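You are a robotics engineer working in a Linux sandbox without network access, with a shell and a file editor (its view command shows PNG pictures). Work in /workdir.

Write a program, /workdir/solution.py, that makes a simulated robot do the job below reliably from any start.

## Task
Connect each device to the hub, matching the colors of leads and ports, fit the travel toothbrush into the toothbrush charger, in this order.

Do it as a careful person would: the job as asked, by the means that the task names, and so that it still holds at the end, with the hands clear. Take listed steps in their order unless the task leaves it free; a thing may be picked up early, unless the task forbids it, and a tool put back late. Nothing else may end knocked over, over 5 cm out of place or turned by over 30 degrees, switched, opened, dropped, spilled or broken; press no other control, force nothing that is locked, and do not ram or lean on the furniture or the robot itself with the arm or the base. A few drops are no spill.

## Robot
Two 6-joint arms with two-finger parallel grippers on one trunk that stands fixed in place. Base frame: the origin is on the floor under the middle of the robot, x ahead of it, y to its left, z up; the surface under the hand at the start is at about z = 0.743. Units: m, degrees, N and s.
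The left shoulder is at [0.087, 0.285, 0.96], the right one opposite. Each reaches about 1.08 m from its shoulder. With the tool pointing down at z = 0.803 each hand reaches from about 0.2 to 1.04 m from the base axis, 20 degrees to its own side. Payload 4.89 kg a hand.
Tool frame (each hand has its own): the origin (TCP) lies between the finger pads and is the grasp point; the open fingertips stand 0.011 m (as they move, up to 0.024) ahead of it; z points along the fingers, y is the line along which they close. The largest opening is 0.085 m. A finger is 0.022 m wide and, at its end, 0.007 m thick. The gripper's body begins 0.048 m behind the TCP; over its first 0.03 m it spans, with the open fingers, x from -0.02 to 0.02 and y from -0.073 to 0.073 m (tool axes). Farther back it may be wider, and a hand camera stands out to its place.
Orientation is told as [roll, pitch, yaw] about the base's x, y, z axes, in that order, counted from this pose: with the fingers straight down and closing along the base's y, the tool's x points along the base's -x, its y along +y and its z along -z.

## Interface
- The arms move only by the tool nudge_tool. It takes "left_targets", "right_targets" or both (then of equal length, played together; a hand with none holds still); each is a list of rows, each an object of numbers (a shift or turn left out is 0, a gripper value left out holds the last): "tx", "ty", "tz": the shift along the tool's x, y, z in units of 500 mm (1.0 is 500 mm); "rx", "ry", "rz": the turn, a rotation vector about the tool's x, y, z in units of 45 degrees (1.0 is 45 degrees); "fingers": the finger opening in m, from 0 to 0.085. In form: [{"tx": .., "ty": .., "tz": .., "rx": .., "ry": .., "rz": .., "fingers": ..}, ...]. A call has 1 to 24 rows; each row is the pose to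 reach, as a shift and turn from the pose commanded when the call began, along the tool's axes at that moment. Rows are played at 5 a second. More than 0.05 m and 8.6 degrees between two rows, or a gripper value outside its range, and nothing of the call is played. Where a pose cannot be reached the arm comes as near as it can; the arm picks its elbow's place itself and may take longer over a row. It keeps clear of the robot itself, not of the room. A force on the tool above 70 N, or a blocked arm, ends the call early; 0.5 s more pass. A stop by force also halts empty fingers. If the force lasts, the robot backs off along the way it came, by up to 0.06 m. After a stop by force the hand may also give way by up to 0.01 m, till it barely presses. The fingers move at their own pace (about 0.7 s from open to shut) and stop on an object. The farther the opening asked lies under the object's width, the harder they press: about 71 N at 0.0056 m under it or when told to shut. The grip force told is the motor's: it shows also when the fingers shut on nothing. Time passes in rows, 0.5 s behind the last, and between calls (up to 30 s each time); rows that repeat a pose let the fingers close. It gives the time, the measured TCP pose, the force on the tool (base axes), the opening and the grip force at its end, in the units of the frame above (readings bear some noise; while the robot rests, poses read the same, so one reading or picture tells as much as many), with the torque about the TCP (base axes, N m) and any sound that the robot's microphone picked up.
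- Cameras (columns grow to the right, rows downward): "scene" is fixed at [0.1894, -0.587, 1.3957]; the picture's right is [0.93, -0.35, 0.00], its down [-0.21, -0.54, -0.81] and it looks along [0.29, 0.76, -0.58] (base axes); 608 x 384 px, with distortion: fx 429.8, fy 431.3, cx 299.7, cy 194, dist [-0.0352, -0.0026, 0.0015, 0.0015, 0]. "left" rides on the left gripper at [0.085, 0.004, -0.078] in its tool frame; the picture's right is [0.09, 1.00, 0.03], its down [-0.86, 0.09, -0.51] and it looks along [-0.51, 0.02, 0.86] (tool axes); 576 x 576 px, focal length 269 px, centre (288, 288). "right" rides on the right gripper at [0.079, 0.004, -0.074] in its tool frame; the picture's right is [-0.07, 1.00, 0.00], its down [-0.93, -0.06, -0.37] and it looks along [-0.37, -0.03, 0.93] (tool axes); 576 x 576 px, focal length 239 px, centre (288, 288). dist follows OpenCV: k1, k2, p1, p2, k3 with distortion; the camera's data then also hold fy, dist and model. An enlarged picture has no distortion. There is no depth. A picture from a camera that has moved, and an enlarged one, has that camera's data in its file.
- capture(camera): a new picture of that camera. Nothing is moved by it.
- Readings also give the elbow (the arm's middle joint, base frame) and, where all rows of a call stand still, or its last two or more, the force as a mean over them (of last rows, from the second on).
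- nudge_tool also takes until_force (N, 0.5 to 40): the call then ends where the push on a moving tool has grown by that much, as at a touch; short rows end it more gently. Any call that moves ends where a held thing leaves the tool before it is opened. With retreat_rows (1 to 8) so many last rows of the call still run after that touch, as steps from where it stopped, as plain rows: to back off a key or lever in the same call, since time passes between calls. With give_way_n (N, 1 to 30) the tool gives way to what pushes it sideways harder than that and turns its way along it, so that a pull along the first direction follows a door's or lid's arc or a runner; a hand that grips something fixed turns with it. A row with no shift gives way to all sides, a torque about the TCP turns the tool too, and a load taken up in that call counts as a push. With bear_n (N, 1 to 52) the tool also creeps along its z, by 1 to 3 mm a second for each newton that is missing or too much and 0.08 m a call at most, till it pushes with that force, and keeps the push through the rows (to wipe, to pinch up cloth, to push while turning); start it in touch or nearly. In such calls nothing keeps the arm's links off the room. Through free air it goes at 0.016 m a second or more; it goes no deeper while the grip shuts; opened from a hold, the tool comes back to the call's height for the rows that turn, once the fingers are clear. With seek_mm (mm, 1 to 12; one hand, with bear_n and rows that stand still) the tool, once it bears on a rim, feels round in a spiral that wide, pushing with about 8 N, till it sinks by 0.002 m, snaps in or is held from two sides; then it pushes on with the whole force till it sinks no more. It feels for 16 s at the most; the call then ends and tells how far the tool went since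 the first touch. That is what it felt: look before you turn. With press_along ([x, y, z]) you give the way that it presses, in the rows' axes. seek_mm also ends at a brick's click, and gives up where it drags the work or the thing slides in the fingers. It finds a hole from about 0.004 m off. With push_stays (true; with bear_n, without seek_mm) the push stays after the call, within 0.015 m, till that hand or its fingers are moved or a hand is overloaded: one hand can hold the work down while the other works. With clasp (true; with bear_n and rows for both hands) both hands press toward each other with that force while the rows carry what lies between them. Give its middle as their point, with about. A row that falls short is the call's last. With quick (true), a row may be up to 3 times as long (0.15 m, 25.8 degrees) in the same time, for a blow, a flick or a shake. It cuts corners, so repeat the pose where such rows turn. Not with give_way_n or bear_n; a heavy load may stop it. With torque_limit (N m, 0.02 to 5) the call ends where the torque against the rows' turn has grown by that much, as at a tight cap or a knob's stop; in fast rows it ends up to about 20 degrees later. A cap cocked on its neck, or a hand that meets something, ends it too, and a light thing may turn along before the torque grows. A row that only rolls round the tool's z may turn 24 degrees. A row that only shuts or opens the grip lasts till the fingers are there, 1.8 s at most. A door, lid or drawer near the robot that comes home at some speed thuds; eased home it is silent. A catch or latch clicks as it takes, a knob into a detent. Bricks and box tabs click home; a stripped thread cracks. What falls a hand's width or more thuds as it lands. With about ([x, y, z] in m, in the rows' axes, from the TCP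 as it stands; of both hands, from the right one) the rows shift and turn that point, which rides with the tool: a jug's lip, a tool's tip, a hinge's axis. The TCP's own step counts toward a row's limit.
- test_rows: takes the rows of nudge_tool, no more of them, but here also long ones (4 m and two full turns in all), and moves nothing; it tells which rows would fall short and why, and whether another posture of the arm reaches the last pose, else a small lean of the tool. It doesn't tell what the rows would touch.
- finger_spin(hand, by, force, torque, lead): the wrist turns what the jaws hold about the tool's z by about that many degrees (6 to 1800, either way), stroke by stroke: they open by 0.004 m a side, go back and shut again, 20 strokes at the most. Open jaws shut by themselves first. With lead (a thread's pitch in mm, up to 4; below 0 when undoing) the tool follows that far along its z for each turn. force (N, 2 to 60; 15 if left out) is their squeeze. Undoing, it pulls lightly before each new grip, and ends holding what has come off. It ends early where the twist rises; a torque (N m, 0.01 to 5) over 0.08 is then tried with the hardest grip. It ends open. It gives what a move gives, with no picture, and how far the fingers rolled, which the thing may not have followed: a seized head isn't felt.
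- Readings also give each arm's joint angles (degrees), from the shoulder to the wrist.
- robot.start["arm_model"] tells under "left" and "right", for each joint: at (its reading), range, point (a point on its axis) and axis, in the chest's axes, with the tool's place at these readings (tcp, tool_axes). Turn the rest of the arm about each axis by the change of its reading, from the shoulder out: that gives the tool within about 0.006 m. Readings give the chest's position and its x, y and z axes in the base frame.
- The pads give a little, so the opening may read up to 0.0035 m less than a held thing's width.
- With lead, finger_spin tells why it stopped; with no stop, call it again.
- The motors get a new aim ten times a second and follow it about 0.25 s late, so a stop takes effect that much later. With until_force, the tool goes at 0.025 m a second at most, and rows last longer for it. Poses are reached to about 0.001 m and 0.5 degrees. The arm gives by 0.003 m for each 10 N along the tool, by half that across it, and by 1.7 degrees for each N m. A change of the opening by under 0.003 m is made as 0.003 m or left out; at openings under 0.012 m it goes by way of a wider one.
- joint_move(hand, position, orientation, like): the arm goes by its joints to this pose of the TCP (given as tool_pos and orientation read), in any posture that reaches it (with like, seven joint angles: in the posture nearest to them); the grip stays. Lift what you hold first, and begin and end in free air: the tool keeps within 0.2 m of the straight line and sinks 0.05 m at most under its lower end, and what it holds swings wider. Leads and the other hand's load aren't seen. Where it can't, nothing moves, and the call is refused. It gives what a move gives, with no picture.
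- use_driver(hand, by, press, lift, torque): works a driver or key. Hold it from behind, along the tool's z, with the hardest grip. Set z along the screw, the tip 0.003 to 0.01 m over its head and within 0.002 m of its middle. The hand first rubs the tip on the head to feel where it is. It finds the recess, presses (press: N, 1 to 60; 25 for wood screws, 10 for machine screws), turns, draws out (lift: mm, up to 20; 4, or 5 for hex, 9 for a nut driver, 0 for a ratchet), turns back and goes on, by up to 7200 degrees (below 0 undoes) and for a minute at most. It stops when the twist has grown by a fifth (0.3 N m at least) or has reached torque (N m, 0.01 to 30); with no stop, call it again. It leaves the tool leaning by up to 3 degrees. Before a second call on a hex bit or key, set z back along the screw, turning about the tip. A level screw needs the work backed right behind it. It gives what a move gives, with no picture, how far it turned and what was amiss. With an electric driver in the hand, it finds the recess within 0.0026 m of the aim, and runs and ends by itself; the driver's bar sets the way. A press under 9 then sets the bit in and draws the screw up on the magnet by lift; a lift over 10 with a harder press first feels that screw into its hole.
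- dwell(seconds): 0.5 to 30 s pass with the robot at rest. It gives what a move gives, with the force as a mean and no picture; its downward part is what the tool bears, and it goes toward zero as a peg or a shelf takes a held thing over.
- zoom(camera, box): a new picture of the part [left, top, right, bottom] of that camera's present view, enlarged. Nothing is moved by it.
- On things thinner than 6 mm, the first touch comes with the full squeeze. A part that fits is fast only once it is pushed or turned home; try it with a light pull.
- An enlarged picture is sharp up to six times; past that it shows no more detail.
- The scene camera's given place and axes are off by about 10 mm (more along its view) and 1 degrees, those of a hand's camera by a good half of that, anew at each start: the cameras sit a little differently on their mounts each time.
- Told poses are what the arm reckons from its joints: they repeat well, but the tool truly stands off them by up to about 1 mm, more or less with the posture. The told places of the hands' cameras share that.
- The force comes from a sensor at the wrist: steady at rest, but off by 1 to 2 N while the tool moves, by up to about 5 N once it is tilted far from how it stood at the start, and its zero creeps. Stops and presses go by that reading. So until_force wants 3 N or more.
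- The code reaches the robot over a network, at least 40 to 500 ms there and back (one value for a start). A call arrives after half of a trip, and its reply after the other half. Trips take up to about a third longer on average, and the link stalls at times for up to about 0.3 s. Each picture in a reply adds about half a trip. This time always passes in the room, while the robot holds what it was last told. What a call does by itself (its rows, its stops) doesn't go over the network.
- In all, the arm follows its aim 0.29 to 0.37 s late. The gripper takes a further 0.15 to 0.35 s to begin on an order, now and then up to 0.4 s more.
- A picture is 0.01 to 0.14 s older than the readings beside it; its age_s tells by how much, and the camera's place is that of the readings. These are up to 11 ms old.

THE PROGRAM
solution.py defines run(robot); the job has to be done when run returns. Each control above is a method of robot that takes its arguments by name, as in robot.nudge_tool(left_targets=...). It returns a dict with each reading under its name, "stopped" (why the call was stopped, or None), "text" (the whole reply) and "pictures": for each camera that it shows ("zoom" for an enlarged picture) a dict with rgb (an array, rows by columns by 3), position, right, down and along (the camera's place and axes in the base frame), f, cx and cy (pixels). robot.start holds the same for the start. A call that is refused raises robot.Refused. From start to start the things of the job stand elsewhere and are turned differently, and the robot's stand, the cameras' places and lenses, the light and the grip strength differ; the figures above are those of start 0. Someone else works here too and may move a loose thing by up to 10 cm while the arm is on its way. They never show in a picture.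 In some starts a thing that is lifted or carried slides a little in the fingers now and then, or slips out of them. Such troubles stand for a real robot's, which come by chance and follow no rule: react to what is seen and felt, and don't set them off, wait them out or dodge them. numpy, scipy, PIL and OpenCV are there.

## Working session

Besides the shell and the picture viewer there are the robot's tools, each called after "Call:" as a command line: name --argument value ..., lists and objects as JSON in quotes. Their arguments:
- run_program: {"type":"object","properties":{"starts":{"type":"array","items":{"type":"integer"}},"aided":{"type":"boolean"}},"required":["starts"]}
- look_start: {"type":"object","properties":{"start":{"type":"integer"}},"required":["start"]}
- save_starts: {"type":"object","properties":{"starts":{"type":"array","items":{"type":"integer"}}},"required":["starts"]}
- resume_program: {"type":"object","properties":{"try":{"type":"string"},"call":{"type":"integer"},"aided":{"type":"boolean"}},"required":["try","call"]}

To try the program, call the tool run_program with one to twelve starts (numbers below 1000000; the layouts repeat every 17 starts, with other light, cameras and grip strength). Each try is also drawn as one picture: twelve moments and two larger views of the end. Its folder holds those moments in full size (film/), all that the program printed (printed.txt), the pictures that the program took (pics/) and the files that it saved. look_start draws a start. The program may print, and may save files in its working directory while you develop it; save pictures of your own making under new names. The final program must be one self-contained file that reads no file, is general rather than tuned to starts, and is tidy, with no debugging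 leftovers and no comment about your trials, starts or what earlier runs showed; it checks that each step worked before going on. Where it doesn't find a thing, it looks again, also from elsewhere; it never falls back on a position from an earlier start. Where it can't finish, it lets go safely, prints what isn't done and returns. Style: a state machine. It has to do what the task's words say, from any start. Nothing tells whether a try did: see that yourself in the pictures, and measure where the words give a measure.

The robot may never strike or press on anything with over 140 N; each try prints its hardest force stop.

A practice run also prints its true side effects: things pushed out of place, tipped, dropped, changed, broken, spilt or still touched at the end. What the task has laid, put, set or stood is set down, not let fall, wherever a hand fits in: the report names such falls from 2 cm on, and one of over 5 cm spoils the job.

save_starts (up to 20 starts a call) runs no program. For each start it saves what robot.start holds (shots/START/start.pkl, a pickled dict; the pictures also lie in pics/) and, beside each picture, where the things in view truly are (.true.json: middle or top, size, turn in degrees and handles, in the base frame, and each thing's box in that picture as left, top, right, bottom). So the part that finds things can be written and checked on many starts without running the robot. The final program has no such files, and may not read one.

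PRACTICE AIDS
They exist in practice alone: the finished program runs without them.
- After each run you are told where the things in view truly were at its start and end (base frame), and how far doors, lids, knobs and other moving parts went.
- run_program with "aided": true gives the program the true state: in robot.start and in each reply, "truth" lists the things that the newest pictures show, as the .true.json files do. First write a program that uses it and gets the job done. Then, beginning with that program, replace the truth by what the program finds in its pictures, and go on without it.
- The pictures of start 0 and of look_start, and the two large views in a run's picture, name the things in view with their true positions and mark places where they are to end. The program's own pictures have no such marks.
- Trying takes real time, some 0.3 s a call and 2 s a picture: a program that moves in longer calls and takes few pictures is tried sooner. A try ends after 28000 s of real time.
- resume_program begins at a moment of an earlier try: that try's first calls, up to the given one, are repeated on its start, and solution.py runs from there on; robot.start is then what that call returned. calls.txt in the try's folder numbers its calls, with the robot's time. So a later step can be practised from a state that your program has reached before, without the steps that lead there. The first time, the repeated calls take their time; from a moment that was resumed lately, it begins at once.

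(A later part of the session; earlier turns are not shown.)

```bash
cd /workdir && wc -l src/* && cat src/1_base.py src/2_vision.py
```

```text
  184 src/1_base.py
  308 src/2_vision.py
  193 src/3_hand.py
  188 src/4_scene.py
  137 src/5_find.py
  228 src/6_survey.py
  131 src/7_plan.py
  269 src/8_handle.py
  229 src/9_job.py
 1867 total
"""Wire three devices to a charging hub by colour, then stand the toothbrush in its charger.

Poses are 4x4 matrices in the base frame with x ahead, y to the left and z up; lengths are in
metres and angles in degrees. A hand's z points from its fingers to its wrist and its x away
from its camera. A plug's x points to its nose, a port's x into its device. The "row" frame
lies on the table, under the middle of the hub's front face.
"""
import functools
import itertools
from collections import Counter
from dataclasses import dataclass, field, replace
from enum import Enum, auto

import cv2
import numpy as np
from scipy import ndimage
from scipy.spatial import cKDTree
from scipy.spatial.transform import Rotation
from scipy.special import expit

# Hue and least saturation of each lead colour.
COLOURS = {"orange": (23, 0.33), "green": (132, 0.2), "blue": (219, 0.3)}
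FLAT, ROUND = KINDS = ("flat", "round")
PLUGS = list(itertools.product(COLOURS, KINDS))

# Nominal sizes; the scale of each thing is measured.
STRIPE_SIZE = (0.030, 0.007)
STRIPE_HEIGHT = 0.0108
PORT_ABOVE_STRIPE = 0.0152
HUB_PORT_PITCH = 0.050
PLUG_LENGTH = 0.028
PLUG_HEIGHT = 0.013
PLUG_WIDTH = {FLAT: 0.017, ROUND: 0.013}
PLUG_NOSE = 0.010
PLUG_TAIL = 0.024
BRUSH_RADIUS = 0.0144
BRUSH_HANDLE = 0.100
BRUSH_LENGTH = 0.175
BAND_HEIGHT, BAND_LENGTH = 0.071, 0.030
BRUSH_COLOUR = "green"
CUP_DEPTH_IN_DEVICE = 0.036
CUP_FLOOR, CUP_RIM = 0.049, 0.071
CUP_RADII = (0.0155, 0.021)

# Rough table height in the base frame, and the table's extent in the row frame.
TABLE_GUESS = 0.743
TABLE_FRONT, TABLE_BACK, TABLE_SIDE = -0.31, 0.39, 0.64
# With its grasp point this high above the table, a hand passes over everything.
SAFE_HEIGHT = 0.26
SURVEY_HEIGHT = 0.42

X, Y, Z = np.eye(3)


class Setback(Exception):
    """A step did not work out; the job recovers and looks again."""


def name_of(key):
    return "{} {} plug".format(*key)


def partner_of(key):
    return key[0], ROUND if key[1] == FLAT else FLAT


# --------------------------------------------------------------------------------- geometry

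def frame(origin=(0, 0, 0), yaw=0.0, lean=0.0, roll=0.0):
    """A pose, or an array of poses; a positive lean lifts the x axis."""
    origin = np.asarray(origin, float)
    _, roll, lean, yaw = np.broadcast_arrays(origin[..., 0], roll, lean, yaw)
    euler = np.stack([roll, -lean, yaw], -1).reshape(-1, 3)
    pose = np.zeros(yaw.shape + (4, 4))
    turn = Rotation.from_euler("xyz", euler, degrees=True).as_matrix()
    pose[..., :3, :3] = turn.reshape(yaw.shape + (3, 3))
    pose[..., :3, 3] = origin
    pose[..., 3, 3] = 1
    return pose


def angles(pose):
    """Yaw, lean and roll of a pose."""
    lean = np.arcsin(np.clip(pose[2, 0], -1, 1))
    return np.degrees([np.arctan2(pose[1, 0], pose[0, 0]), lean,
                       np.arctan2(pose[2, 1], pose[2, 2])])


def small_motion(values):
    """The pose made of a shift and a rotation vector in degrees."""
    pose = np.eye(4)
    pose[:3, :3] = cv2.Rodrigues(np.radians(np.asarray(values[3:6], float)))[0]
    pose[:3, 3] = values[:3]
    return pose


def shifted(pose, shift):
    moved = pose.copy()
    moved[..., :3, 3] += shift
    return moved


def at_height(pose, z):
    return shifted(pose, Z * (z - pose[2, 3]))


def inverse(pose):
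    return np.linalg.inv(pose)


def place(pose):
    return pose[..., :3, 3]


def to_world(pose, points):
    return np.asarray(points) @ pose[:3, :3].T + pose[:3, 3]


def to_local(pose, points):
    return (np.asarray(points) - pose[:3, 3]) @ pose[:3, :3]


def length(vectors):
    return np.linalg.norm(vectors, axis=-1)


def unit(vectors):
    return vectors / np.maximum(length(vectors), 1e-12)[..., None]


def direction(yaw):
    yaw = np.radians(yaw)
    return np.stack([np.cos(yaw), np.sin(yaw), 0 * yaw], -1)


def bearing(vectors):
    return np.degrees(np.arctan2(vectors[..., 1], vectors[..., 0]))


def wrap(angle):
    return (angle + 180) % 360 - 180


def lattice(xs, ys, zs):
    """All points with these coordinates; axes with a single value are dropped."""
    return np.squeeze(np.stack(np.meshgrid(xs, ys, zs, indexing="ij"), -1)).astype(float)


def resample(line, count):
    """So many evenly spaced points along a polyline."""
    along = np.r_[0, np.cumsum(length(np.diff(line, axis=0)))]
    stations = np.linspace(0, along[-1], count)
    return np.stack([np.interp(stations, along, column) for column in line.T], -1)


class Box:
    """A solid box between two corners of a frame."""

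    def __init__(self, pose, low, high, scale=1.0):
        low, high = np.multiply(low, scale), np.multiply(high, scale)
        self.pose = pose @ frame((low + high) / 2)
        self.half = (high - low) / 2

    def corners(self):
        return to_world(self.pose, lattice(*[(-h, h) for h in self.half]).reshape(-1, 3))

    def distance(self, points):
        excess = np.abs(to_local(self.pose, points)) - self.half
        return length(np.maximum(excess, 0)) + np.minimum(excess.max(-1), 0)

    def hides(self, points, eye):
        start = to_local(self.pose, points)
        ray = to_local(self.pose, eye) - start + 1e-12
        cuts = np.sort([(-self.half - start) / ray, (self.half - start) / ray], axis=0)
        return np.maximum(cuts[0].max(-1), 0) < np.minimum(cuts[1].min(-1), 1)


def hidden(boxes, points, eye):
    covered = np.zeros(np.shape(points)[:-1], bool)
    for box in boxes:
        covered |= box.hides(points, eye)
    return covered


# ----------------------------------------------------------------------------------- vision

def camera_pose(picture):
    pose = np.eye(4)
    pose[:3] = np.stack([picture[key] for key in ("right", "down", "along", "position")], 1)
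    return pose


def white_balanced(rgb):
    """The picture, scaled so that its near-grey parts become grey."""
    image = rgb.astype(np.float32)
    samples = image[::4, ::4].reshape(-1, 3)
    samples = samples[(samples.min(1) > 35) & (samples.max(1) < 250)]
    gain = np.ones(3, np.float32)
    for limit in (0.3, 0.18, 0.1):
        tinted = samples * gain
        grey = samples[np.ptp(tinted, axis=1) < limit * tinted.max(1)]
        if len(grey) > 100:
            gain = 1 / np.median(grey / grey.mean(1, keepdims=True), 0)
    return image * gain


def lookup(image, pixels):
    """Values of an image at (column, row) places; zero outside it."""
    rows_and_columns = [pixels[..., 1], pixels[..., 0]]
    return ndimage.map_coordinates(np.asarray(image, np.float32), rows_and_columns, order=1)


class View:
    """A picture from a hand's camera, with where each lead colour shows in it."""

    def __init__(self, hand, picture):
        self.hand = hand
        self.told = camera_pose(picture)
        self.focal = picture["f"]
        self.centre = np.array([picture["cx"], picture["cy"]]) - 0.5
        self.rgb = cv2.GaussianBlur(white_balanced(picture["rgb"]), (0, 0), 0.8)
        self.grey = self.rgb.mean(2)
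        red, green, blue = np.moveaxis(self.rgb, 2, 0)
        chroma = red - (green + blue) / 2 + 0.866j * (green - blue)
        self.tint, self.mask = {}, {}
        for colour, (hue, saturation) in COLOURS.items():
            off_hue = np.abs(wrap(np.angle(chroma, deg=True) - hue))
            tint = (np.abs(chroma) * np.clip((48 - off_hue) / 24, 0, 1)).astype(np.float32)
            self.tint[colour] = tint
            self.mask[colour] = tint > saturation * self.rgb.max(2) + 4

    @property
    def pose(self):
        return shifted(self.told @ self.hand.mount_error, self.hand.bias)

    @property
    def eye(self):
        return place(self.pose)

    def project(self, points, pose=None):
        local = to_local(self.pose if pose is None else pose, points)
        return self.centre + self.focal * local[..., :2] / np.maximum(local[..., 2:], 1e-3)

    def rays(self, pixels):
        flat = (np.asarray(pixels, float) - self.centre) / self.focal
        return unit(np.concatenate([flat, np.ones_like(flat[..., :1])], -1) @ self.pose[:3, :3].T)

    def on_level(self, pixels, height):
        """Where the rays through pixels reach a height."""
        rays = self.rays(pixels)
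        return self.eye + rays * (height - self.eye[2]) / rays[..., 2:]

    def pixel_size(self, point):
        return max(to_local(self.pose, point)[2], 0.02) / self.focal

    def frames(self, pixels, border=0):
        size = np.array(self.grey.shape[::-1])
        return np.all((pixels >= border) & (pixels <= size - 1 - border), axis=-1)

    def sample(self, image, points):
        return lookup(image, self.project(points))

    def paint(self, solids, grow=0):
        """Mask of the pixels covered by convex solids, each given by its points."""
        canvas = np.zeros(self.grey.shape, np.uint8)
        for points in solids:
            pixels = np.clip(self.project(points), -2e4, 2e4).round().astype(np.int32)
            cv2.fillConvexPoly(canvas, cv2.convexHull(pixels), 1)
        return cv2.dilate(canvas, disc(grow)) > 0


def disc(radius):
    size = 2 * int(round(radius)) + 1
    return cv2.getStructuringElement(cv2.MORPH_ELLIPSE, (size, size))


def silhouette(points, eye):
    """Those points of a convex solid that outline it as seen from the eye, in order."""
    along = unit(points.mean(0) - eye)
    across = np.linalg.svd(along[None])[2][1:]
    flat = (points - eye) @ across.T / ((points - eye) @ along)[:, None]
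    return points[cv2.convexHull((1e3 * flat).astype(np.float32), returnPoints=False).ravel()]


class Stripes:
    """The colour stripes on a front face, by their sideways places."""

    def __init__(self, places):
        self.places = places

    def outlines(self, eye):
        corners = np.array([(0, -1, -1), (0, 1, -1), (0, 1, 1), (0, -1, 1)]) * (0, *STRIPE_SIZE)
        return [(colour, corners / 2 + Y * y) for colour, y in self.places.items()]


class PlugShape:
    """The coloured part of a plug: a rounded body, a strain relief and the start of the cord."""

    def __init__(self, colour, kind):
        self.colour, self.kind = colour, kind
        radius = 0.002
        half = np.array([PLUG_LENGTH, PLUG_WIDTH[kind], PLUG_HEIGHT]) / 2 - radius
        rounding = unit(lattice(*[(0, 1, 2)] * 3).reshape(-1, 3)[1:]) * radius
        signs = lattice(*[(-1, 1)] * 3).reshape(-1, 1, 3)
        ring = np.roll(direction(np.arange(0, 360, 15)), 1, axis=1)
        self.solids = [
            (signs * (half + rounding)).reshape(-1, 3),
            np.vstack([ring * 0.0044 - X * PLUG_LENGTH / 2, ring * 0.0027 - X * PLUG_TAIL]),
        ]
        self.stub = np.vstack([ring * 0.002 - X * PLUG_TAIL, ring * 0.0035 - X * 0.034])

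    def outlines(self, eye):
        found = [(self.colour, silhouette(solid, eye)) for solid in self.solids]
        return found + [(None, silhouette(self.stub, eye))]


class BandShape:
    """The coloured band of the toothbrush, whose z points from its foot to its head."""

    def outlines(self, eye):
        spread = np.degrees(np.arccos(min(BRUSH_RADIUS / max(length(eye[:2]), 1e-6), 0.99)))
        arc = BRUSH_RADIUS * direction(bearing(eye) + np.linspace(-spread, spread, 19))
        half = Z * BAND_LENGTH / 2
        return [(BRUSH_COLOUR, np.vstack([arc - half, arc[::-1] + half]))]


@dataclass
class Body:
    """A shape at a pose; support is the share of its outline that the pictures confirmed."""
    shape: object
    pose: np.ndarray
    scale: float = 1.0
    support: float = 0.0

    def point(self, local):
        return to_world(self.pose, np.multiply(local, self.scale))


@dataclass
class Sighting:
    """Points of a shape and the picture edges, by place and normal, on which they should lie."""
    view: View
    points: np.ndarray
    pixels: np.ndarray
    normals: np.ndarray


def outline_samples(body, view, screens):
    """For each outline of a body: its colour, visible points on it, their pixels and normals."""
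    outlines = body.shape.outlines(to_local(body.pose, view.eye) / body.scale)
    polygons = [view.project(body.point(loop)).astype(np.float32) for _, loop in outlines]
    for (colour, loop), polygon in zip(outlines, polygons):
        if colour is None:
            continue
        points = resample(np.vstack([loop, loop[:1]]), 1 + int(
            length(loop - np.roll(loop, 1, 0)).sum() / 0.0012))[:-1]
        pixels = view.project(body.point(points))
        tangents = unit(np.roll(pixels, -1, 0) - np.roll(pixels, 1, 0))
        normals = tangents[:, ::-1] * (1, -1) * np.sign(cv2.contourArea(polygon, oriented=True))
        keep = view.frames(pixels, 4) & ~hidden(screens, body.point(points), view.eye)
        for other in polygons:
            if other is not polygon:
                keep &= [cv2.pointPolygonTest(other, tuple(p), True) < -2 for p in pixels]
        if keep.any():
            yield colour, points[keep], pixels[keep], normals[keep]


def edge_offsets(view, colour, pixels, normals, reach):
    """How far along each normal the colour ends, in pixels; NaN where it does not."""
    steps = np.arange(-np.ceil(reach) - 4, np.ceil(reach) + 4.1, 0.5)
    probes = pixels[:, None] + steps[:, None] * normals[:, None]
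    inside = lookup(view.mask[colour], probes) > 0.5
    ends = inside[:, :-1] & ~inside[:, 1:] & (np.abs(steps[:-1]) <= reach + 1)
    nearest = np.where(ends, np.abs(steps[:-1]), np.inf).argmin(1)
    window = np.clip(nearest[:, None] + np.arange(-7, 6), 0, len(steps) - 1)
    tint = np.take_along_axis(lookup(view.tint[colour], probes), window, 1)
    fall = np.maximum(-np.diff(tint, axis=1), 0) ** 2 + 1e-9
    offsets = (fall * (steps[window[:, :-1]] + 0.25)).sum(1) / fall.sum(1)
    return np.where(ends.any(1), offsets, np.nan)


def sight_edges(body, views, reach, screens=()):
    """Edges found within reach of a body's outline, and the share that lies right on it."""
    sightings, agreement = [], [np.zeros(1)]
    for view in views:
        size = view.pixel_size(place(body.pose))
        for colour, points, pixels, normals in outline_samples(body, view, screens):
            offsets = edge_offsets(view, colour, pixels, normals, reach / size)
            found = np.isfinite(offsets)
            edges = pixels + offsets[:, None] * normals
            sightings.append(Sighting(view, points[found], edges[found], normals[found]))
            tolerance = max(0.0007 / size, 1.5)
            agreement.append(np.nan_to_num(np.exp(-(offsets / tolerance) ** 2)))
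    return sightings, float(np.concatenate(agreement).mean())


def varied(body, change):
    return replace(body, pose=body.pose @ small_motion(change), scale=body.scale * (1 + change[6]))


def adjust(body, sightings, spread, softness, change=None):
    """Robust least squares for the change of a body that explains the sightings.

    spread is the prior's deviation for shift (3), turn (3) and scale; six more values let the
    camera's place and turn on its mount change as well.
    """
    spread = np.asarray(spread, float)
    sizes = [s.view.pixel_size(place(body.pose)) / softness for s in sightings]
    poses = [s.view.pose for s in sightings]

    def misses(values):
        values = values * spread
        moved = varied(body, values)
        mount = small_motion(values[7:]) if len(values) > 7 else np.eye(4)
        return np.concatenate([np.zeros(1)] + [
            size * ((s.view.project(moved.point(s.points), pose @ mount) - s.pixels)
                    * s.normals).sum(1)
            for s, pose, size in zip(sightings, poses, sizes)])

    identity = np.eye(len(spread))
    values = np.zeros(len(spread)) if change is None else change / spread
    for _ in range(2):
        miss = misses(values)
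        slope = np.stack([(misses(values + 1e-3 * e) - miss) / 1e-3 for e in identity], 1)
        step = np.zeros(len(spread))
        for _ in range(8):
            weighted = slope.T * 0.5 / (1 + (miss + slope @ step) ** 2)
            step = -np.linalg.solve(weighted @ slope + identity, weighted @ miss + values)
        values = values + step
    return values * spread


def fit(body, views, spread, reaches=(0.005, 0.003, 0.0015, 0.001), screens=()):
    """Move a body until its outline lies on the colour edges in the views."""
    change, fitted = None, body
    for reach in reaches:
        sightings, _ = sight_edges(fitted, views, reach, screens)
        change = adjust(body, sightings, spread, reach / 5, change)
        fitted = varied(body, change)
    DEBUG.fit(fitted, views, screens)
    return replace(fitted, support=sight_edges(fitted, views, 0.0015, screens)[1])


def best_supported(bodies):
    return max(bodies, key=lambda body: body.support)



class Chart:
    """A level grid of points on which pictures are laid out flat and searched for patterns."""

    def __init__(self, pose, xs, ys, cell):
        self.pose, self.cell = pose @ frame((xs[0], ys[0], 0)), cell
        self.points = to_world(pose, lattice(np.arange(*xs, cell), np.arange(*ys, cell), 0))

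    def read(self, image, points):
        return lookup(image, to_local(self.pose, points)[..., 1::-1] / self.cell)

    def match(self, image, patches, yaw):
        """Weighted sum of an image's means over rectangles (x range, y range, weight)."""
        reach = max(np.hypot(np.abs(xs).max(), np.abs(ys).max()) for xs, ys, _ in patches)
        steps = self.cell * np.arange(-np.ceil(reach / self.cell), np.ceil(reach / self.cell) + 1)
        x, y, _ = np.moveaxis(to_local(frame(yaw=yaw), lattice(steps, steps, 0)), 2, 0)
        kernel = np.zeros(x.shape, np.float32)
        for xs, ys, weight in patches:
            depth = np.min([x - xs[0], xs[1] - x, y - ys[0], ys[1] - y], 0)
            cover = np.clip(depth / self.cell + 0.5, 0, 1)
            kernel += weight * cover / cover.sum()
        return cv2.filter2D(image.astype(np.float32), -1, kernel, borderType=cv2.BORDER_CONSTANT)

    def peaks(self, scores, least, apart, yaws=0.0):
        """Scores and poses of the highest points that lie apart, best first."""
        scores, yaws, found = scores.copy(), np.broadcast_to(yaws, scores.shape), []
        while scores.max() > least and len(found) < 8:
            index = np.unravel_index(scores.argmax(), scores.shape)
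            pose = frame(self.points[index], angles(self.pose)[0] + yaws[index])
            found.append(Match(float(scores[index]), pose))
            scores[length(self.points - self.points[index]) < apart] = least
        return found

    def search(self, layers, yaws, least, apart):
        """Where a pattern fits that consists of patches in several images."""
        scores = np.array([sum(self.match(image, patches, yaw) for image, patches in layers)
                           for yaw in yaws])
        return self.peaks(scores.max(0), least, apart, np.asarray(yaws)[scores.argmax(0)])


@dataclass(order=True)
class Match:
    score: float
    pose: np.ndarray = field(compare=False)
```

```bash
cd /workdir && cat src/3_hand.py src/4_scene.py
```

```text
# ------------------------------------------------------------------------------------ hands

TOOL_AXES = np.array([-1, 1, -1])
FULLY_OPEN = 0.085
PAD_HALF_WIDTH = 0.011
FAST, SLOW, CREEP = 0.04, 0.015, 0.002


def finger_reach(opening):
    """How far the fingertips stand beyond the grasp point."""
    return 0.024 - 0.013 * (opening / FULLY_OPEN) ** 3


def balls(start, end, count, radius):
    """A line of spheres, as rows of x, y, z and radius."""
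    return np.c_[np.linspace(start, end, count), np.full(count, radius)]


def gripper_spheres(opening):
    """Spheres that fill the gripper and wrist, in the hand's frame."""
    half, tip, share = opening / 2, -finger_reach(opening), opening / FULLY_OPEN
    quarter = np.vstack([
        balls((0.0077, half + 0.0033, tip + 0.0033), (0.0077, half + 0.0033, tip + 0.036), 6, 0.0034),
        balls((0.002, half + 0.0033, tip + 0.0033), (0.002, half + 0.0033, tip + 0.0033), 1, 0.0034),
        balls((0.002, half + 0.008, tip + 0.012), (0.002, half + 0.008, tip + 0.036), 4, 0.006),
        balls((0.005, half + 0.009, tip + 0.046), (0.005, half + 0.018, tip + 0.048), 2, 0.009),
        balls((0.005, half + 0.026, tip + 0.05), (0.005, 0.058 + 0.005 * share, 0.066 + 0.02 * share),
              5, 0.010),
        balls((0.009, half + 0.007, tip + 0.064), (0.009, 0.013, 0.07), 3, 0.011),
        balls((0, 0.015, 0.068), (0, 0.022, 0.09), 2, 0.023),
        balls((0.024, 0.006, 0.112), (0.006, 0.024, 0.112), 2, 0.018),
    ])
    mirrored = [quarter * (x, y, 1, 1) for x in (-1, 1) for y in (-1, 1)]
    return np.vstack(mirrored + [
        balls((0, 0, 0.135), (0, 0, 0.27), 5, 0.046),
        balls((0.044, -0.008, 0.092), (0.044, 0.008, 0.092), 2, 0.017),
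        balls((0.044, -0.008, 0.11), (0.044, 0.008, 0.11), 2, 0.017),
    ])


class Linkage:
    """Closed-form model of an arm in its elbow-up posture."""

    def __init__(self, model, chest):
        points = np.array(model["point"]) + chest
        side = np.array(model["axis"][1])
        tcp, tool = np.array(model["tcp"]) + chest, np.array(model["tool_axes"])[2]
        self.base = points[0]
        self.hand_length = (tcp - points[5]) @ tool
        wrist = tcp - self.hand_length * tool
        self.offset = (wrist - self.base) @ side
        joints = np.array([points[1], points[3], points[4], wrist])
        self.upper, self.fore, self.wrist_length = length(np.cross(np.diff(joints, axis=0), side))

    def heading(self, poses):
        """Bearing of the plane in which the arm folds."""
        out = (place(poses) + self.hand_length * poses[..., :3, 2] - self.base)[..., :2]
        return bearing(out) - np.degrees(np.arcsin(np.clip(self.offset / length(out), -1, 1)))

    def solve(self, poses):
        """For hand poses: whether each is reached, its wrist twist, and spheres along the arm."""
        ahead, up = poses[:, :3, 0], poses[:, :3, 2]
        wrist = place(poses) + self.hand_length * up
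        side = direction(self.heading(poses) + 90)
        link = unit(np.cross(side, up))
        bend = wrist - self.wrist_length * link
        cuff = bend - self.offset * side
        span = length(cuff - self.base)
        twist = np.degrees(np.arctan2((np.cross(link, ahead) * up).sum(1), (link * ahead).sum(1)))
        reached = ((span > 0.15) & (span < 0.985 * (self.upper + self.fore))
                   & (length((wrist - self.base)[:, :2]) > abs(self.offset) + 0.025)
                   & (np.abs((side * up).sum(1)) < 0.94) & (np.abs(twist) < 166))
        out = unit(cuff - self.base)
        along = (span ** 2 + self.upper ** 2 - self.fore ** 2) / (2 * span)
        rise = np.sqrt(np.maximum(self.upper ** 2 - along ** 2, 0))
        elbow = self.base + out * along[:, None] + np.cross(out, side) * rise[:, None]
        centres = np.concatenate([np.linspace(wrist, bend - 0.02 * link, 4),
                                  np.linspace(bend, cuff - 0.15 * self.offset * side, 4),
                                  np.linspace(cuff, elbow, 8)])
        return reached, twist, np.moveaxis(centres, 0, 1)


class Hand:
    """One arm with its gripper and camera."""
    ARM_RADIUS = 0.055

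    def __init__(self, robot, side):
        self.robot, self.side = robot, side
        self.outward = 1 if side == "left" else -1
        self.linkage = Linkage(robot.start["arm_model"][side], robot.start["chest position"])
        # Found by calibration: the arm's offset against the other, and the camera's on its mount.
        self.bias = np.zeros(3)
        self.mount_error = np.eye(4)
        self.reply = robot.start
        picture = robot.start["pictures"][side]
        self.told_mount = inverse(self.pose) @ camera_pose(picture)
        self.focal, self.size = picture["f"], picture["rgb"].shape[0]

    @property
    def pose(self):
        roll, pitch, yaw = self.reply[self.side + "_orientation"]
        return frame(self.reply[self.side + "_tool_pos"] + self.bias, yaw, -pitch, roll)

    @property
    def opening(self):
        return min(max(self.reply[self.side + "_grip_width"], 0.0), FULLY_OPEN)

    @property
    def force(self):
        return np.array(self.reply[self.side + "_ft_force"])

    @property
    def mount(self):
        return self.told_mount @ self.mount_error

    def heard(self, *sounds):
        lines = [line for line in self.reply["text"].splitlines() if line.startswith("heard")]
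        return any(sound in line for line in lines for sound in sounds)

    def spheres(self, opening):
        camera = to_world(self.mount, -0.02 * Z)
        return np.vstack([gripper_spheres(opening), balls(camera, camera, 1, 0.03),
                          balls(camera, (-0.035, 0, 0.12), 4, 0.012)])

    def pads(self):
        """The finger pads as they stand now."""
        half, tip = self.opening / 2, -finger_reach(self.opening)
        return [Box(self.pose, (-PAD_HALF_WIDTH, y, tip), (PAD_HALF_WIDTH, y + 0.007, tip + 0.04))
                for y in (half + 0.0003, -half - 0.0073)]

    def with_eye_at(self, eye, yaw, lean, roll=0.0):
        """The pose that puts the camera at a place."""
        pose = frame(eye, yaw, lean, roll)
        return shifted(pose, -pose[..., :3, :3] @ place(self.mount))

    def path(self, waypoints, step):
        """Poses at most a step apart along straight lines, within the wrist's range of twist."""
        corners = []
        for pose in waypoints:
            yaw, lean, roll = angles(pose)
            heading = self.linkage.heading(pose)
            corners.append(np.r_[place(pose), heading + wrap(yaw - heading), lean, roll])
        legs = []
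        for start, end in zip(corners, corners[1:]):
            turn = min(7.0, 400 * step)
            count = max(length((end - start)[:3]) / step, np.abs(end - start)[3:].sum() / turn, 1)
            legs += [np.linspace(start, end, int(np.ceil(count)) + 1)[1:], end[None]]
        values = np.vstack(legs)
        return frame(values[:, :3], *values[:, 3:].T)

    def play(self, motions, fingers=None, **options):
        """Run rows, given as poses in the hand's own frame; False if the call was stopped."""
        rows = []
        for motion in motions:
            turn = Rotation.from_matrix(motion[:3, :3]).as_rotvec(degrees=True)
            values = np.r_[place(motion) * TOOL_AXES / 0.5, turn * TOOL_AXES / 45]
            rows.append(dict(zip(("tx", "ty", "tz", "rx", "ry", "rz"), values.tolist())))
            if fingers is not None:
                rows[-1]["fingers"] = float(fingers)
        self.reply = self.robot.nudge_tool(**{self.side + "_targets": rows}, **options)
        return not self.reply["stopped"]

    def move(self, goals, step=FAST, fingers=None, **options):
        """Move through poses; False if a call was stopped on the way."""
        poses = self.path([self.pose, *goals], step)
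        for chunk in np.array_split(poses, np.ceil(len(poses) / 23)):
            if not self.play(inverse(self.pose) @ [*chunk, chunk[-1]], fingers, **options):
                return False
        return True

    def go(self, goals, step=FAST, fingers=None, **options):
        """Move through poses and insist on arriving."""
        if not self.move(goals, step, fingers, **options):
            raise Setback(f"the {self.side} hand was {self.reply['stopped']}")
        if length(place(self.pose) - place(goals[-1])) > 0.01:
            raise Setback(f"the {self.side} hand fell short of its goal")

    def grip(self, opening):
        self.play([np.eye(4)] * 2, opening)

    def capture(self):
        return View(self, self.robot.capture(camera=self.side)["pictures"][self.side])

    def zoom(self, target, radius):
        """An enlarged view of what lies within a radius of the target."""
        local = to_local(self.pose @ self.mount, target)
        scale = self.focal / max(local[2], 0.02)
        half = int(np.clip(radius * scale, self.size / 12, self.size / 2))
        middle = np.clip(self.size / 2 + scale * local[:2], half, self.size - half).astype(int)
        box = np.r_[middle - half, middle + half].tolist()
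        return View(self, self.robot.zoom(camera=self.side, box=box)["pictures"]["zoom"])


# ------------------------------------------------------------------------------------ scene

HUB_SOLIDS = [((0, -0.078, 0), (0.072, 0.078, 0.056)),
              ((0.02, -0.097, 0), (0.05, 0.097, 0.005))]
BASE_SOLIDS = [((0, -0.035, 0), (0.07, 0.035, 0.048)),
               ((0.024, -0.053, 0), (0.046, 0.053, 0.005))]
CUP_SOLIDS = [((0.014, -0.021, 0), (0.056, 0.021, CUP_RIM))]
# Room for whichever other device it is: a handle with a nozzle, a tank or a mirror.
DEVICE_SOLIDS = [((0.005, -0.012, 0), (0.03, 0.012, 0.126)),
                 ((0.002, -0.005, 0.12), (0.022, 0.005, 0.191)),
                 ((0.031, -0.031, 0), (0.07, 0.031, 0.141)),
                 ((0.034, -0.048, 0.09), (0.06, 0.048, 0.191))]
WALL_SOLIDS = [((TABLE_BACK, -2, -1), (2, 2, 2)),
               ((-2, TABLE_SIDE + 0.05, -1), (2, 2, 2))]
TRUNK = Box(np.eye(4), (-0.3, -0.3, 0), (0.13, 0.3, 1.15))


@dataclass
class Scene:
    """What is known of the table and the things on it; plugs go by colour and kind."""
    hub: Body = None
    devices: dict = field(default_factory=dict)
    charger: Body = None
    brush: Body = None
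    plugs: dict = field(default_factory=dict)
    cords: dict = field(default_factory=dict)
    seated: set = field(default_factory=set)

    @staticmethod
    def footing(device):
        return device.pose @ frame(-Z * STRIPE_HEIGHT * device.scale)

    @property
    def row(self):
        return self.footing(self.hub)

    @property
    def table(self):
        return self.row[2, 3] if self.hub else TABLE_GUESS

    @property
    def facing(self):
        return angles(self.row)[0] if self.hub else 0.0

    @property
    def loose(self):
        return [key for key in PLUGS if key not in self.seated]

    def socket_owner(self, key):
        colour, kind = key
        return self.hub if kind == FLAT else self.devices[colour]

    def seated_plug(self, key):
        """A plug as it sits when it is home in its port."""
        owner = self.socket_owner(key)
        middle = np.array([-PLUG_LENGTH / 2, owner.shape.places[key[0]], PORT_ABOVE_STRIPE])
        return Body(PlugShape(*key), owner.pose @ frame(middle * owner.scale), owner.scale)

    def cup(self, height, device=None):
        """A point on the axis of the charger's cup."""
        return (device or self.charger).point((CUP_DEPTH_IN_DEVICE, 0, height - STRIPE_HEIGHT))

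    def fixtures(self):
        """The hub and the devices, which are screwed to the table."""
        parts = [(self.hub, HUB_SOLIDS)] if self.hub else []
        parts += [(device, BASE_SOLIDS + (CUP_SOLIDS if device is self.charger else DEVICE_SOLIDS))
                  for device in self.devices.values()]
        return [Box(self.footing(body), low, high, body.scale)
                for body, solids in parts for low, high in solids]

    def brush_solids(self):
        if self.brush is None:
            return []
        return [Box(self.brush.pose, (-r, -r, -BAND_HEIGHT), (r, r, top - BAND_HEIGHT),
                    self.brush.scale)
                for r, top in ((BRUSH_RADIUS, BRUSH_HANDLE + 0.01), (0.009, BRUSH_LENGTH))]

    def plug_solids(self, keys):
        halves = {kind: np.array([PLUG_LENGTH, width, PLUG_HEIGHT]) / 2
                  for kind, width in PLUG_WIDTH.items()}
        return [Box(plug.pose, -halves[key[1]], halves[key[1]], plug.scale)
                for key, plug in self.plugs.items() if key in keys]

    def room(self):
        walls = [Box(self.row, low, high) for low, high in WALL_SOLIDS] if self.hub else []
        return [TRUNK] + walls + self.fixtures()

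    def obstacles(self):
        return self.room() + self.brush_solids()


def gap_to(boxes, points):
    return np.min([box.distance(points) for box in boxes], 0)


def line_of_sight(yaw, slant):
    """The direction that slants from straight down toward a bearing."""
    return direction(yaw) * np.sin(np.radians(slant)) - Z * np.cos(np.radians(slant))


class Pilot:
    """Moves one hand at a time, clear of the other and of what stands on the table."""

    def __init__(self, robot, scene):
        self.scene = scene
        self.hands = [Hand(robot, "left"), Hand(robot, "right")]

    def by_nearness(self, *points):
        """Both hands, first the one that has the shorter reach to these points."""
        return sorted(self.hands, key=lambda hand: length(points - hand.linkage.base).max())

    def clearance(self, hand, poses, opening, boxes=None, load=()):
        """For each pose, the gap between arm and obstacles; -1 where it is out of reach."""
        poses = np.reshape(poses, (-1, 4, 4))
        reached, _, arm = hand.linkage.solve(poses)
        spheres = np.vstack([hand.spheres(opening), *load])
        centres = spheres[:, :3] @ poses[:, :3, :3].transpose(0, 2, 1) + place(poses)[:, None]
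        radii = np.r_[spheres[:, 3], np.full(arm.shape[1], hand.ARM_RADIUS)]
        gaps = gap_to(boxes or self.scene.obstacles(), np.hstack([centres, arm])) - radii
        return np.where(reached, gaps.min(1), -1)

    def clearest(self, hand, routes, opening, boxes=None, load=()):
        """The route that keeps best off the obstacles, earlier ones preferred, and its gap."""
        gaps = [self.clearance(hand, hand.path(route, 0.012), opening, boxes, load)
                for route in routes]
        crowding = [np.sum(np.maximum(0.012 - gap, 0) ** 2) + 2e-6 * rank
                    for rank, gap in enumerate(gaps)]
        best = int(np.argmin(crowding))
        return routes[best], gaps[best].min()

    def way_up(self, hand, pose, opening, first=0.03):
        """The clearest route from a pose up to the safe height, and its gap."""
        ahead, left = self.scene.row[:3, :2].T
        draws = [first * pose[:3, 2], first * Z, (first + 0.04) * pose[:3, 2]]
        swerves = [0 * Z, -0.04 * ahead, 0.03 * left, -0.03 * left, 0.04 * ahead]
        routes = []
        for swerve, draw in itertools.product(swerves, draws):
            free = shifted(pose, draw + swerve)
            top = max(self.scene.table + SAFE_HEIGHT, free[2, 3])
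            routes.append([pose, shifted(pose, draw), free, at_height(free, top)])
        return self.clearest(hand, routes, opening)

    def rise(self, hand):
        height = self.scene.table + SAFE_HEIGHT
        if hand.pose[2, 3] > height - 0.01:
            return
        if self.scene.devices:
            hand.go(self.way_up(hand, hand.pose, hand.opening)[0][1:], 2 * SLOW)
        else:
            hand.go([at_height(hand.pose, height)])

    def park(self, hand):
        spot = self.scene.row @ frame((-0.1, 0.46 * hand.outward, SURVEY_HEIGHT))
        if length(place(hand.pose) - place(spot)) > 0.01:
            self.rise(hand)
            hand.move([spot], fingers=FULLY_OPEN)

    def fly(self, hand, pose, fingers=FULLY_OPEN):
        """Go to a pose at or above the safe height, with the other hand out of the way."""
        for other in self.hands:
            if other is not hand and self.scene.hub:
                self.park(other)
        self.rise(hand)
        hand.move([pose], fingers=fingers)

    def vantages(self, hand, target, sight, yaw, lean, roll=0.0, height=SAFE_HEIGHT):
        """Poses, turned as given, from which the camera sees a target along a line of sight."""
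        poses = frame(Z * (self.scene.table + height), yaw, lean, roll)
        eyes = place(poses @ hand.mount)
        return shifted(poses, target + sight * (eyes[..., 2:] - target[2]) / sight[2] - eyes)

    def look(self, hand, target, radius, sight, height=SAFE_HEIGHT):
        """An enlarged view of a target along a line of sight, or a steeper one if need be."""
        yaws, leans = np.meshgrid(self.scene.facing + np.arange(-180, 180, 15), (0, 12, 25, 35))
        for steepen in (0, 0.3, 0.8, 2):
            line = unit(sight - Z * steepen)
            poses = self.vantages(hand, target, line, yaws.ravel(), leans.ravel(), height=height)
            ahead, aside, _ = np.degrees(np.arcsin(np.clip(line @ poses[:, :3, :3], -1, 1))).T
            turn = np.abs(wrap(yaws.ravel() - angles(hand.pose)[0]))
            effort = (turn + np.abs(wrap(yaws.ravel() - self.scene.facing))
                      + np.abs(ahead - 14) + 0.3 * leans.ravel())
            usable = (ahead > -8) & (ahead < 26) & (np.abs(aside) < 27)
            usable[usable] = self.clearance(hand, poses[usable], FULLY_OPEN) > 0.01
            if usable.any():
                self.fly(hand, poses[np.where(usable, effort, np.inf).argmin()])
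                return hand.zoom(target, radius)
        raise Setback(f"the {hand.side} hand cannot get a view of {np.round(target, 2)}")
```

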